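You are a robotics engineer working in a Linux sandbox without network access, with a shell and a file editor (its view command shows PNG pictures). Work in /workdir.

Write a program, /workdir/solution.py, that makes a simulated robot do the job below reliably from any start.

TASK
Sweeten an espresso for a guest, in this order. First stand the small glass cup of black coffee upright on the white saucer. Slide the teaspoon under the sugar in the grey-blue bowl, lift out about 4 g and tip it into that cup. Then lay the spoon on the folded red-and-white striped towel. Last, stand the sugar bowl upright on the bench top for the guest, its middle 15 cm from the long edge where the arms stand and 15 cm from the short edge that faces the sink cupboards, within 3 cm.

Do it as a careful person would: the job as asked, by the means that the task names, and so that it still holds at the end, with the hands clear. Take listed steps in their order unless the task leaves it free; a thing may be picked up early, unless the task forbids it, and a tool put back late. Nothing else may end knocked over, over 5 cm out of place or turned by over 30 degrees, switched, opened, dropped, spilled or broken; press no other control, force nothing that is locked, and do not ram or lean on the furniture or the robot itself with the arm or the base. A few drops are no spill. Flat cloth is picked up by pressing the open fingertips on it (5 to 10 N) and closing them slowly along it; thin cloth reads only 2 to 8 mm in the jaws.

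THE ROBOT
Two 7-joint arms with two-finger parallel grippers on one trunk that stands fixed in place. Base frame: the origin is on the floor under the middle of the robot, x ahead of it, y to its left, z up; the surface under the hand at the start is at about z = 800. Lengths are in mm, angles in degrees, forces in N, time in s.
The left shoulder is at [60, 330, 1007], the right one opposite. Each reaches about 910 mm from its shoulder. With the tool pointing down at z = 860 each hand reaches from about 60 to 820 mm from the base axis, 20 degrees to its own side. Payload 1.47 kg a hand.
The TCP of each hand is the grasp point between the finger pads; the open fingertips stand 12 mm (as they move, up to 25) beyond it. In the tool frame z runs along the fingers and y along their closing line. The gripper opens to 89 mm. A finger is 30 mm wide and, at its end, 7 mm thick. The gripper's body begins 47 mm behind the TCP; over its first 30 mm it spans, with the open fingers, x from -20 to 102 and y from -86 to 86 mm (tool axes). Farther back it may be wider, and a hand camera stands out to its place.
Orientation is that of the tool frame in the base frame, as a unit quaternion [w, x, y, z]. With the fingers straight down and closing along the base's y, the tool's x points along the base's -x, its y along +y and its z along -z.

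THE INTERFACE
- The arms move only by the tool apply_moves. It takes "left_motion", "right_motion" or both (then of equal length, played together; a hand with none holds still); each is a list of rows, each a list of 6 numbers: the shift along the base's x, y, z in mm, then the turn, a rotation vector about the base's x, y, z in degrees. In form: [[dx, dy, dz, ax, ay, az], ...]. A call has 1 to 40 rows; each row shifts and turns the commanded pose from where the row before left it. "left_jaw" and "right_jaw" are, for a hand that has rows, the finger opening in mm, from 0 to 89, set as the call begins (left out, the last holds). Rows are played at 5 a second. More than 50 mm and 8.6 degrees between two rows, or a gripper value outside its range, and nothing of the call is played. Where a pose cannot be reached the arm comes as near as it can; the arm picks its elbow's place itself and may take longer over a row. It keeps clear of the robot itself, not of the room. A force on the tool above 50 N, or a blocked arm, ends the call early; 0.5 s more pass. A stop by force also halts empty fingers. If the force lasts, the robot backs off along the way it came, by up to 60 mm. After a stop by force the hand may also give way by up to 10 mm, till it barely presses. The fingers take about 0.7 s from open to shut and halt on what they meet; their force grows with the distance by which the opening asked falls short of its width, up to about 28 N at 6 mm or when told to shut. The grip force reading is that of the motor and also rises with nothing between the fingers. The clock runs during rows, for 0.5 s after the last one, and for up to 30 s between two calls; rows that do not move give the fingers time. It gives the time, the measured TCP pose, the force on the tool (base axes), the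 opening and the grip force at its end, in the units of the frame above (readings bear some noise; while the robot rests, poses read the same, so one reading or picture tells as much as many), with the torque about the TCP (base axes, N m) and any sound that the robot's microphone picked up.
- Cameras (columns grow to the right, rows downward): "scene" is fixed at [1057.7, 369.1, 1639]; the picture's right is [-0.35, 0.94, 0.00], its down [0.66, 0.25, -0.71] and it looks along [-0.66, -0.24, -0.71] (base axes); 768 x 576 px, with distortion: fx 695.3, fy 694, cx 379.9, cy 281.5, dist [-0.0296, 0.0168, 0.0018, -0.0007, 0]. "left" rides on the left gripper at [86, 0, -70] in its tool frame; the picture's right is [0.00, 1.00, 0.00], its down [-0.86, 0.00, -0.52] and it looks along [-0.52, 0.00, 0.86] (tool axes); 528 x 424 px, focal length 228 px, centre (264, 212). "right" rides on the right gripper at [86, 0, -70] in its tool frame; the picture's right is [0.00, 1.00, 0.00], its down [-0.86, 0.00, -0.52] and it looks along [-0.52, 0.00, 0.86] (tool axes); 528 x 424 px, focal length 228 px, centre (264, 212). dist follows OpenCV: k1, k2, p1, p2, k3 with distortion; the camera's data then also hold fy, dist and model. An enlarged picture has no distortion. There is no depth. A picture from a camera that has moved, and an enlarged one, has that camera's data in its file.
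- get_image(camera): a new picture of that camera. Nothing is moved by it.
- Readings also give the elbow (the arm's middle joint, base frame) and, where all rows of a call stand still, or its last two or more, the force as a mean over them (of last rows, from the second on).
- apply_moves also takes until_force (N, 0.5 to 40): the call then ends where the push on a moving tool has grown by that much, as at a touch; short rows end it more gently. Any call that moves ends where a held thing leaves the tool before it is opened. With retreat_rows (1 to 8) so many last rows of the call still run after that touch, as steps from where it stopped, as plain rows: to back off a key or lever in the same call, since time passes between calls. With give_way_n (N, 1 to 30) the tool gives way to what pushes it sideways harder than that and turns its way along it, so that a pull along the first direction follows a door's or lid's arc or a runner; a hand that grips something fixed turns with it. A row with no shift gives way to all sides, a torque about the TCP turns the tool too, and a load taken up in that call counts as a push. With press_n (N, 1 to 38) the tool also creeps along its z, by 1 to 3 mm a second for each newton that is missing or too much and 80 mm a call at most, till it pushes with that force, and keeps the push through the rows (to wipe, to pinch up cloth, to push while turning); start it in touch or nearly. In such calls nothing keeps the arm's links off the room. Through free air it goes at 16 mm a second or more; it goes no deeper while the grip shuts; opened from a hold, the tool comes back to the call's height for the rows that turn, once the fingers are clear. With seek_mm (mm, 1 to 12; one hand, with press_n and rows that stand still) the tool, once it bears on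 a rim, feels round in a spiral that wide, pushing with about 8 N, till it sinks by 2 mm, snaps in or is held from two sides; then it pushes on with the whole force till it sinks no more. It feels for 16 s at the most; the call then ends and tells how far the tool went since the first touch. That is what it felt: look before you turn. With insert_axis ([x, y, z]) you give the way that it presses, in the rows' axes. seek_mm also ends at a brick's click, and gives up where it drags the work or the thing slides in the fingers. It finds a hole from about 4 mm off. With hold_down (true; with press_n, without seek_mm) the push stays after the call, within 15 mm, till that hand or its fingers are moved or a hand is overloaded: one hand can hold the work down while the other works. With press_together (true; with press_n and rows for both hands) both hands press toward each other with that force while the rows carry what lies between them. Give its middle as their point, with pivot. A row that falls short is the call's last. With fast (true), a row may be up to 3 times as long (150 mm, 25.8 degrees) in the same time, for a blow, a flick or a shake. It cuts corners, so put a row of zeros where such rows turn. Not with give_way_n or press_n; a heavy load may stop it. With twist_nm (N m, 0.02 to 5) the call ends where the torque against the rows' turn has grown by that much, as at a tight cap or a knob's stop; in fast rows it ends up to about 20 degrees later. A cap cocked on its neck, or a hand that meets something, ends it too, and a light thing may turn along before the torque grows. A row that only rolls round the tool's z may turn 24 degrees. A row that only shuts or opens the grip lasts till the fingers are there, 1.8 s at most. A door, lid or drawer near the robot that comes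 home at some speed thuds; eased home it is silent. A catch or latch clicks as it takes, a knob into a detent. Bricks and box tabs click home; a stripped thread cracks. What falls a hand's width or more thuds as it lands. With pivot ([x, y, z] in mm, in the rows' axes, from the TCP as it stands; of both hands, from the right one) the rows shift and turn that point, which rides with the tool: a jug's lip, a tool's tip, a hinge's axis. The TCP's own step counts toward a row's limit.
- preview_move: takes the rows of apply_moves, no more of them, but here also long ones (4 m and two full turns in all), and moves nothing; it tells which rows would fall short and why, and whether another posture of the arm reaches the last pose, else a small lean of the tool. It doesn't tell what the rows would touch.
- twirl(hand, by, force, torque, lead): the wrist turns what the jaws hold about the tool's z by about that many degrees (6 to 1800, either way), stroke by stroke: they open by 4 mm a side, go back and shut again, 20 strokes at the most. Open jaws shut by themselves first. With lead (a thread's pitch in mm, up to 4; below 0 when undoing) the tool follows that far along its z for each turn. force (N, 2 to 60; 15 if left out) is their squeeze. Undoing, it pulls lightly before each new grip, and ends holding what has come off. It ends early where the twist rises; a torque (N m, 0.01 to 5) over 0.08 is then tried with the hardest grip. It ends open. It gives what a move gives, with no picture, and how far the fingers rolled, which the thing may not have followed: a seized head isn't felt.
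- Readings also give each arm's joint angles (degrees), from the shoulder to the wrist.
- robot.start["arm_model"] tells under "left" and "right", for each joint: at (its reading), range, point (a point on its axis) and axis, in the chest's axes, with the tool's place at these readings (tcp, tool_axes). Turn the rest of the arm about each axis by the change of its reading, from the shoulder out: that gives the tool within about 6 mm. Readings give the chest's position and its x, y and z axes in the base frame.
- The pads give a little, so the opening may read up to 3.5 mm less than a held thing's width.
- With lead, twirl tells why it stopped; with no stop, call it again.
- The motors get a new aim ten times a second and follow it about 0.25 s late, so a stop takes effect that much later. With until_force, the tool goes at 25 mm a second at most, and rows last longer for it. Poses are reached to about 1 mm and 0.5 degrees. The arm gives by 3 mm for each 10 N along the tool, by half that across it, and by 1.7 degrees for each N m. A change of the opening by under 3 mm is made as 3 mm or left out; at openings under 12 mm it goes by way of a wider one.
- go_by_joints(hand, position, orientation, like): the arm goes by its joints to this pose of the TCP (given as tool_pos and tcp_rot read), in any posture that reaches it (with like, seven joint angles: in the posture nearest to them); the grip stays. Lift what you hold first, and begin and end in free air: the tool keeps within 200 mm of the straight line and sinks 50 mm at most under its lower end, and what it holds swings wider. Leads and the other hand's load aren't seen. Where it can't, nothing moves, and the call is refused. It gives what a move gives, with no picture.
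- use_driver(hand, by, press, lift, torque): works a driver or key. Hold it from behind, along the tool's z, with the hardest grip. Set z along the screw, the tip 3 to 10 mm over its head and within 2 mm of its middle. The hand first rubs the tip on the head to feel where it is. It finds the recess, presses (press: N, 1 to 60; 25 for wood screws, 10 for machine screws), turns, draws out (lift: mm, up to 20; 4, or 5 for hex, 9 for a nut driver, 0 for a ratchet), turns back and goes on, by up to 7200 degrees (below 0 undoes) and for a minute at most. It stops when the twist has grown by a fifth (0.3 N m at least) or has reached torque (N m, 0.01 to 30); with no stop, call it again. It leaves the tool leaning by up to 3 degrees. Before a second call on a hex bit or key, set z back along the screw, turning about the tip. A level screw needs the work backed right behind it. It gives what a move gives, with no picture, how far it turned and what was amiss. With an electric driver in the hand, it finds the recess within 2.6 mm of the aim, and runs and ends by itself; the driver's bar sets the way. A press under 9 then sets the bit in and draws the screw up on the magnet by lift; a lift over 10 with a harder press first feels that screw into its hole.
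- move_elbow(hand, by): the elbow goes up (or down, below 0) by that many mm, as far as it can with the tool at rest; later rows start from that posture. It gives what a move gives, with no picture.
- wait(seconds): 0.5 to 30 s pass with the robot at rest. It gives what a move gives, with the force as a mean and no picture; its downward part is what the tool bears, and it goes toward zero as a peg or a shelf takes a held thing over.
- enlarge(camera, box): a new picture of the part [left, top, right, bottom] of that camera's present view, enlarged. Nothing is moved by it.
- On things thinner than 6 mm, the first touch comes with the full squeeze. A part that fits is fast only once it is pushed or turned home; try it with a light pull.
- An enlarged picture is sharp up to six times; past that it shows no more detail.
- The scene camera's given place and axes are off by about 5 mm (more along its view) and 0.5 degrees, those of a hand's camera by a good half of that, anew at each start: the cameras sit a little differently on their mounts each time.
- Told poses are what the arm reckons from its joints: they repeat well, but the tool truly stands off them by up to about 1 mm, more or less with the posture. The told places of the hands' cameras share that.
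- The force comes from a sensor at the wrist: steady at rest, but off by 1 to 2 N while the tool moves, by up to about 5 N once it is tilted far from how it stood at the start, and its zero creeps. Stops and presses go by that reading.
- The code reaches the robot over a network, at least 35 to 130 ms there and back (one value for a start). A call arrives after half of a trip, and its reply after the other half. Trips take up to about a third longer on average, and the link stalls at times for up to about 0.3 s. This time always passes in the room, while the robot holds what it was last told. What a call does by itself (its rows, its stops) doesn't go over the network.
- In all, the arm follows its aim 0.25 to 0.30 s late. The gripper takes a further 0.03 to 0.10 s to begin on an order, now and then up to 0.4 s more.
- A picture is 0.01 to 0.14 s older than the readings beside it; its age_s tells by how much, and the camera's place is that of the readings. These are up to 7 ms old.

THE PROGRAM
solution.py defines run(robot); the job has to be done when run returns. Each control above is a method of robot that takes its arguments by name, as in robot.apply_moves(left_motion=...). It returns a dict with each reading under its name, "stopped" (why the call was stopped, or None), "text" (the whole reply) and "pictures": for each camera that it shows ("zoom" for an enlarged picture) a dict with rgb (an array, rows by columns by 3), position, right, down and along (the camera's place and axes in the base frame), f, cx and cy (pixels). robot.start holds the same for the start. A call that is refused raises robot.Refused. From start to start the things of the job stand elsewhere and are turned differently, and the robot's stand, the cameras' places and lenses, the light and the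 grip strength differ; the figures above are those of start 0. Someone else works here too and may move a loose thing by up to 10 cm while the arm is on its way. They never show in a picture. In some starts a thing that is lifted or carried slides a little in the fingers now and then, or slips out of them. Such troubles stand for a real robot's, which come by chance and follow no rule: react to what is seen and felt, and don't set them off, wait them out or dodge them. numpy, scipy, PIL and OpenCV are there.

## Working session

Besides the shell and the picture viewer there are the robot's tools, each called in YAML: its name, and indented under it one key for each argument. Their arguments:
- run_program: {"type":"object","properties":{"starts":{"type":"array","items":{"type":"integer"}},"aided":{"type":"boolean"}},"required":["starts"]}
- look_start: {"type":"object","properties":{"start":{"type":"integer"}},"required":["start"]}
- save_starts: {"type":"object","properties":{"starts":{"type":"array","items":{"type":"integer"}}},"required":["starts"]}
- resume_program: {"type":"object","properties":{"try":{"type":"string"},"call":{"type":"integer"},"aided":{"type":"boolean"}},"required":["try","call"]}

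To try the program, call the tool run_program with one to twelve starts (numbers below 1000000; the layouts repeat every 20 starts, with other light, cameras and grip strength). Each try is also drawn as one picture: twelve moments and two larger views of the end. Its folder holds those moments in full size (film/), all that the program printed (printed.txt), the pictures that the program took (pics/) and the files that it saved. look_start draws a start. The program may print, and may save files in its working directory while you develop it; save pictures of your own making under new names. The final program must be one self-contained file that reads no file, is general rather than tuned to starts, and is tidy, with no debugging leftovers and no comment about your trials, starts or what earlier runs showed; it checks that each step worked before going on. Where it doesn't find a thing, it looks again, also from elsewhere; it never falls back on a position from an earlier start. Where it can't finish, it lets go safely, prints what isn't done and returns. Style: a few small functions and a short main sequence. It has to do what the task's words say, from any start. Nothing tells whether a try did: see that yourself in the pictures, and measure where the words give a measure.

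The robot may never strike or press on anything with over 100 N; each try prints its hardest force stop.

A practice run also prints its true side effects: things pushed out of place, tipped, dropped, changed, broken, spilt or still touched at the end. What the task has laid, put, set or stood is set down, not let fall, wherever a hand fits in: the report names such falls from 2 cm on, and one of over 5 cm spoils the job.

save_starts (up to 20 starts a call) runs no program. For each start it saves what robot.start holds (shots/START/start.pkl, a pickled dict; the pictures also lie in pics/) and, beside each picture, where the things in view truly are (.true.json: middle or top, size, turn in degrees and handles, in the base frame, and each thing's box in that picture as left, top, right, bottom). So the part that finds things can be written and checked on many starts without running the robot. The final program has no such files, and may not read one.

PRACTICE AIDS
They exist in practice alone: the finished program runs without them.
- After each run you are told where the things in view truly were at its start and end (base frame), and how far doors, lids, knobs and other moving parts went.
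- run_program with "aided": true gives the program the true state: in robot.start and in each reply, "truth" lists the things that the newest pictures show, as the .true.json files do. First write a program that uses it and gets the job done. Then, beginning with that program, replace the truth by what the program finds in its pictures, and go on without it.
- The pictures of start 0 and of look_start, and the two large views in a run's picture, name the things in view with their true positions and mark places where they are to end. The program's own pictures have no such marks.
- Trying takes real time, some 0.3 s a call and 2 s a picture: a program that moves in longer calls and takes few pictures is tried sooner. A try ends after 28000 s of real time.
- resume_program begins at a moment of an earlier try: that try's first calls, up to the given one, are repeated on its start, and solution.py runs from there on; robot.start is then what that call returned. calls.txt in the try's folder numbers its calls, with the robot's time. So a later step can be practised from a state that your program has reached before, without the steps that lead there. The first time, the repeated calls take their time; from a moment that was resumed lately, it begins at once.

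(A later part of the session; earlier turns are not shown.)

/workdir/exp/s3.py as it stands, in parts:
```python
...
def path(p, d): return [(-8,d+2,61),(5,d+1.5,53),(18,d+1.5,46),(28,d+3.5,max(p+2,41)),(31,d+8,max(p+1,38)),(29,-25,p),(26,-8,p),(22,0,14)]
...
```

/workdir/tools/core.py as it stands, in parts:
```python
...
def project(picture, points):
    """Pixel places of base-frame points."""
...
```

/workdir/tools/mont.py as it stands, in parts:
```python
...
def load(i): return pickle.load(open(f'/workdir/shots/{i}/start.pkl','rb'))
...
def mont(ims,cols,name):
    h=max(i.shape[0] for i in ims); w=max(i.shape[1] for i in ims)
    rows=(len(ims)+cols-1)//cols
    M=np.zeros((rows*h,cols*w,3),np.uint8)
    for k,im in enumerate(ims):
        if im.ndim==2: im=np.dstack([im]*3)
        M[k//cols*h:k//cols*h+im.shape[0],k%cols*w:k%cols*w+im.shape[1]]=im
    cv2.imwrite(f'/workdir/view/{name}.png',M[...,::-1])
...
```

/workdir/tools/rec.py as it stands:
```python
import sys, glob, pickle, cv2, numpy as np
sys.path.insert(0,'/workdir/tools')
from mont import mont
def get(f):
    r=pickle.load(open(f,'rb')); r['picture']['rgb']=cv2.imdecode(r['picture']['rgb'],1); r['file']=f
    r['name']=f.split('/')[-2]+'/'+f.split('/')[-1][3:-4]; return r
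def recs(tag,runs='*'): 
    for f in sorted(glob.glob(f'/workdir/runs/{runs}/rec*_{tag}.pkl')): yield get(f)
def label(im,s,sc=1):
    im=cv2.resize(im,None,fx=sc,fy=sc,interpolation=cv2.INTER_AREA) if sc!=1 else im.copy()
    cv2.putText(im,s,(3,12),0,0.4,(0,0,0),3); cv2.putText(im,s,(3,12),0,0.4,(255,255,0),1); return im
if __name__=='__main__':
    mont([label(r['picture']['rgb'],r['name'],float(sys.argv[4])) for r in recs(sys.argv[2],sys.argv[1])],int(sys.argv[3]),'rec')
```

View /workdir/view/rec.png

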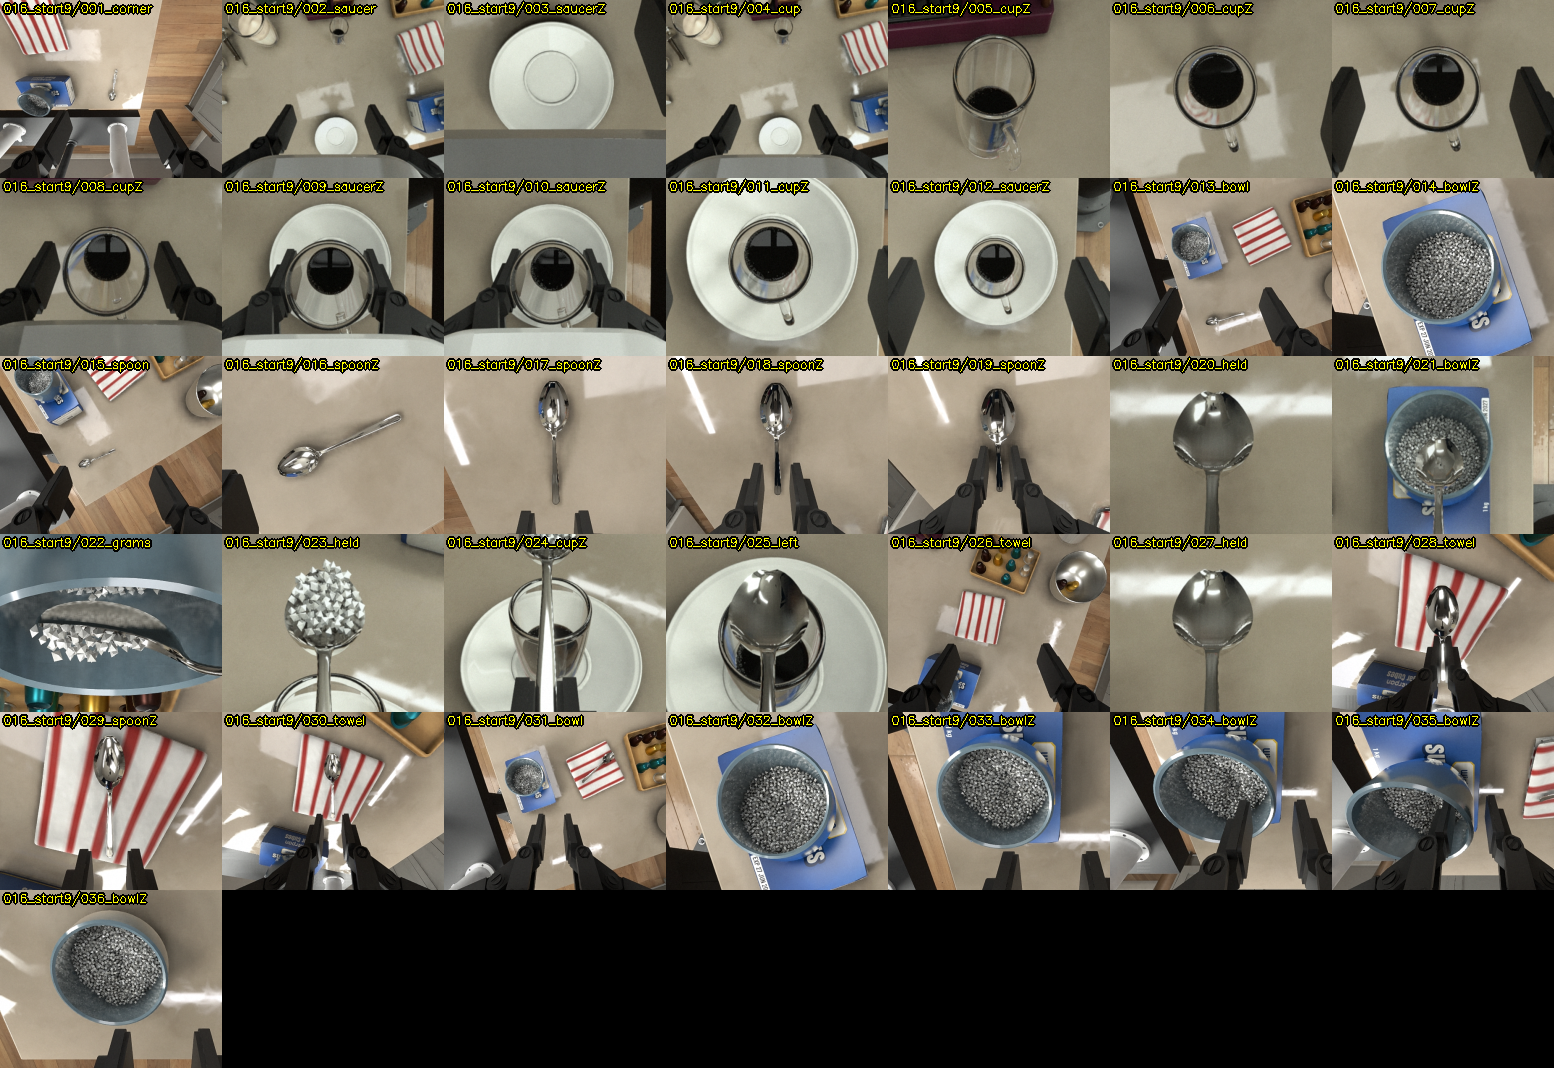

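View /workdir/start0/pics/000_scene.png

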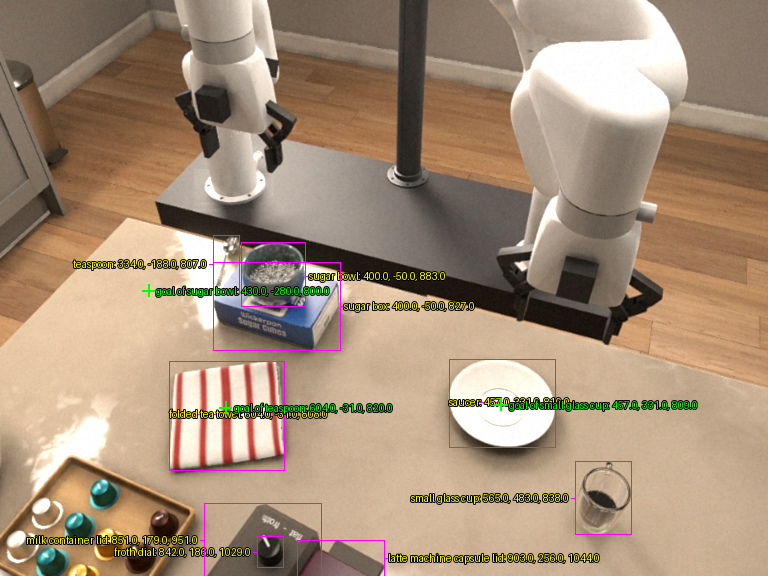

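```bash
cd /workdir && python - <<'E'
import sys; sys.path.insert(0,'tools'); sys.path.insert(0,'src')
from mont import *
from core import project
from rec import label
ims=[]
for i in range(20):
    p=load(i)['pictures']['scene']
    Y,X=np.meshgrid(np.arange(700,-600,-3.4),np.arange(950,250,-3.4))
    uv=project(p,np.stack([X,Y,np.full_like(X,800)],-1)).astype(np.float32)
    ims.append(label(cv2.remap(p['rgb'],uv[...,0],uv[...,1],1),str(i)))
mont(ims,4,'tops')
E
```

```text
(no output)
```

View /workdir/view/tops.png

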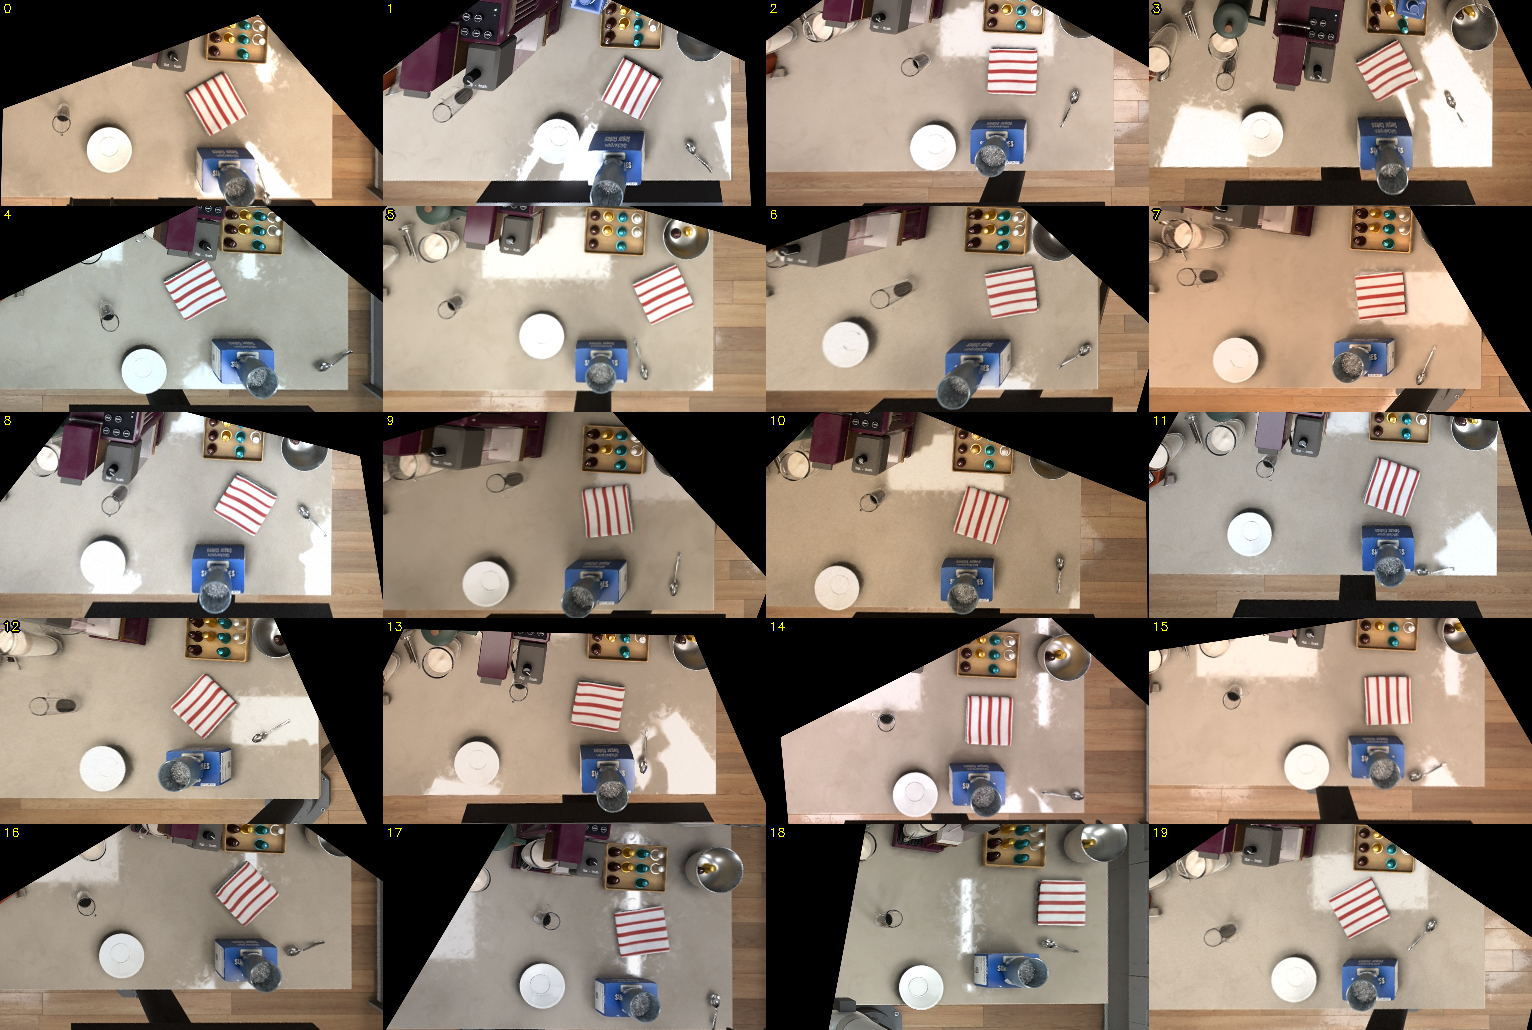

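```bash
cd /workdir && grep -h -E "[a-z]{3,} [a-z]{3,} [a-z]{2,}" runs/01[6789]*/log.txt | grep -v -E "STEP|held centre" | cut -c1-220 | sed 's/.*ez [0-9]* //' | sort | uniq -c | sort -rn | head -20; grep -B3 -A3 "slipped" runs/017_start100/log.txt | cut -c1-200 | head -40; cat runs/017_start103/log.txt | grep -E "STEP|TROUBLE|held|bottom|pitch"
```

```text
     10 TROUBLE the left hand did not get where it was sent
      5 stopped in row 5 (right hand): the force on the tool changed by as much as was a
      3 stopped in row 9 (left hand): the force on the tool changed by as much as was as
      3 TROUBLE the spoon slipped out of the right hand
      2 stopped in row 13 (left hand): the force on the tool changed by as much as was a
      2 TROUBLE the right hand did not get where it was sent
      2 TROUBLE the cup was lost from sight
      1 turn stopped in row 3 (right hand): the held thing left the tool; the commanded pose is now the measured one 64.0 [-3.4  6.  43.1] yaw 4 tilt 18 [796.0, 819.0] w 0.0 grip 22.7
      1 stopped in row 4 (right hand): the force on the tool changed by as much as was a
      1 stopped in row 23 (right hand): the held thing left the tool; the commanded pose
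      1 stopped in row 16 (left hand): the force on the tool changed by as much as was a
      1 stopped in row 14 (right hand): the held thing left the tool; the commanded pose
      1 stopped in row 11 (right hand): the force on the tool changed by as much as was 
      1 stopped in row 11 (left hand): the force on the tool changed by as much as was a
      1 stopped in row 10 (right hand): the force on the tool changed by as much as was 
      1 stopped in row 1 (right hand): the held thing left the tool; the commanded pose 
      1 stopped in row 1 (left hand): the arm was blocked; the commanded pose is now the
      1 TROUBLE the left hand did not get the cup
   51.7 r [ 352. -267.  825.] h -172 F [-0.3, -0.3, 0.2] w 6.8 [  42  -21  -32  161  -18   38 -162] ez 1296 
   52.9 r [ 352. -267.  850.] h -172 F [0.1, -0.1, -0.3] w 6.8 [  41  -26  -31  160  -19   44 -162] ez 1290 
   56.1 r [ 378. -271.  852.] h 93 F [-0.1, -0.2, 0.1] w 0.0 [ 26 -18 -16 156  -7  42 -78] ez 1301 stopped in row 14 (right hand): the held thing left the tool; the commanded pose
TROUBLE the spoon slipped out of the right hand
   57.5 l [455. 334. 974.] h -56 F [-0.4, 0.1, 0.1] w 40.0 [-23 -22   6 144  45  56 -98] ez 1298 
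   58.3 l [455. 334. 999.] h -56 F [-0.4, 0.0, 0.0] w 40.0 [-23 -24   6 142  43  60 -95] ez 1295 
   59.7 r [ 378. -271.  852.] h 94 F [0.0, -0.2, 0.0] w 40.0 [ 26 -18 -16 156  -7  42 -78] ez 1301 
--
   73.3 r [ 377. -274.  825.] h 108 F [0.0, -0.2, 0.1] w 6.8 [ 28 -14 -19 158  -8  36 -92] ez 1303 
   74.5 r [ 377. -274.  850.] h 108 F [-0.6, -0.1, -0.4] w 6.8 [ 27 -18 -18 156  -8  42 -92] ez 1301 
   79.4 r [ 420. -278.  855.] h -48 F [0.1, 0.2, 0.2] w 0.0 [  6 -10   2 148   0  42  56] ez 1305 stopped in row 23 (right hand): the held thing left the tool; the commanded pose
TROUBLE the spoon slipped out of the right hand
   80.4 l [455. 334. 999.] h -56 F [-0.6, 0.1, -0.2] w 40.0 [-23 -24   6 142  43  60 -95] ez 1296 
   81.2 l [455. 334. 999.] h -56 F [-0.6, 0.1, -0.2] w 40.0 [-23 -24   6 142  43  60 -95] ez 1296 
   82.6 r [ 420. -278.  855.] h -48 F [0.2, -0.2, 0.1] w 40.0 [  6 -10   2 148   0  42  56] ez 1305 
--
   100.4 r [ 409. -275.  851.] h -28 F [-0.1, -0.1, -0.2] w 6.8 [  6 -12   3 150   1  41  36] ez 1305 
   102.8 r [ 431. -280.  856.] h -90 F [0.0, 0.0, 0.1] w 6.8 [ -1  -8   8 146   2  42  96] ez 1304 
   104.2 r [ 430. -292.  883.] h -90 F [0.0, -0.9, -0.3] w 0.0 [ -2  -9  -5 143  31  53  64] ez 1305 
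TROUBLE the spoon slipped out of the right hand
   104.7 l [455. 334. 999.] h -56 F [-0.5, 0.0, 0.1] w 40.0 [-23 -24   6 142  43  60 -95] ez 1296 stopped in row 1 (right hand): the held thing left the tool; the commanded pose 
   105.6 l [455. 334. 999.] h -56 F [-0.5, -0.1, -0.1] w 40.0 [-23 -24   6 142  43  60 -95] ez 1296 
   107.0 r [ 430. -292.  883.] h -90 F [0.1, -0.9, -0.2] w 40.0 [ -2  -9  -5 143  30  53  64] ez 1305 
STEP survey
STEP seat_cup
STEP sweeten
held centre [26.6  0.4 55.4] tilt 26
lift pitch 40.52090595424818
bottom -46.009265107889746
grams 4.0 pitch 37.0
held centre [19.8 -0.2 54.5] tilt 6
TROUBLE the left hand did not get where it was sent
STEP sweeten
TROUBLE the left hand did not get where it was sent
STEP sweeten
TROUBLE the left hand did not get where it was sent
```

```bash
cd /workdir && grep -v "^   " runs/018_start100/log.txt | cut -c1-170 | head -60; echo; grep -v "^   " runs/019_start100/log.txt | cut -c1-170 | head -70
```

```text
still 54.3 [ 1.4  0.1 17.8] yaw -2 tilt 9 [823.0, 842.0] w 6.8 grip 27.5
still 55.9 [ 1.4  0.1 17.8] yaw -2 tilt 9 [823.0, 842.0] w 6.8 grip 26.6
still 57.3 [ 1.4  0.1 17.8] yaw -2 tilt 9 [823.0, 842.0] w 6.8 grip 27.2
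still 58.8 [ 1.4  0.1 17.8] yaw -2 tilt 9 [822.0, 842.0] w 6.8 grip 27.5
turn None 60.1 [ 1.4  0.6 17.6] yaw -2 tilt 9 [822.0, 842.0] w 6.8 grip 26.9
turn None 61.3 [ 0.7  0.3 17.4] yaw -2 tilt 9 [823.0, 843.0] w 6.8 grip 27.1
turn None 62.5 [ 1.7  0.9 17.2] yaw -2 tilt 9 [823.0, 842.0] w 6.8 grip 27.0
turn stopped in row 3 (right hand): the held thing left the tool; the commanded pose is now the measured one 64.0 [-3.4  6.  43.1] yaw 4 tilt 18 [796.0, 819.0] w 0.0 grip

u 7 61.1 [-6.4  0.4 17.9] y-2 t9 w6.5
u 45 76.9 [-45.3   0.1  17.8] y0 t18 w28.1
u 0 104.7 [ 0.3  0.2 21.1] y-1 t5 w6.8
u 7 133.1 [-6.9 -0.8 17.9] y0 t3 w6.5
u -12 161.7 [11.1 -0.  21.6] y-2 t9 w6.8
```

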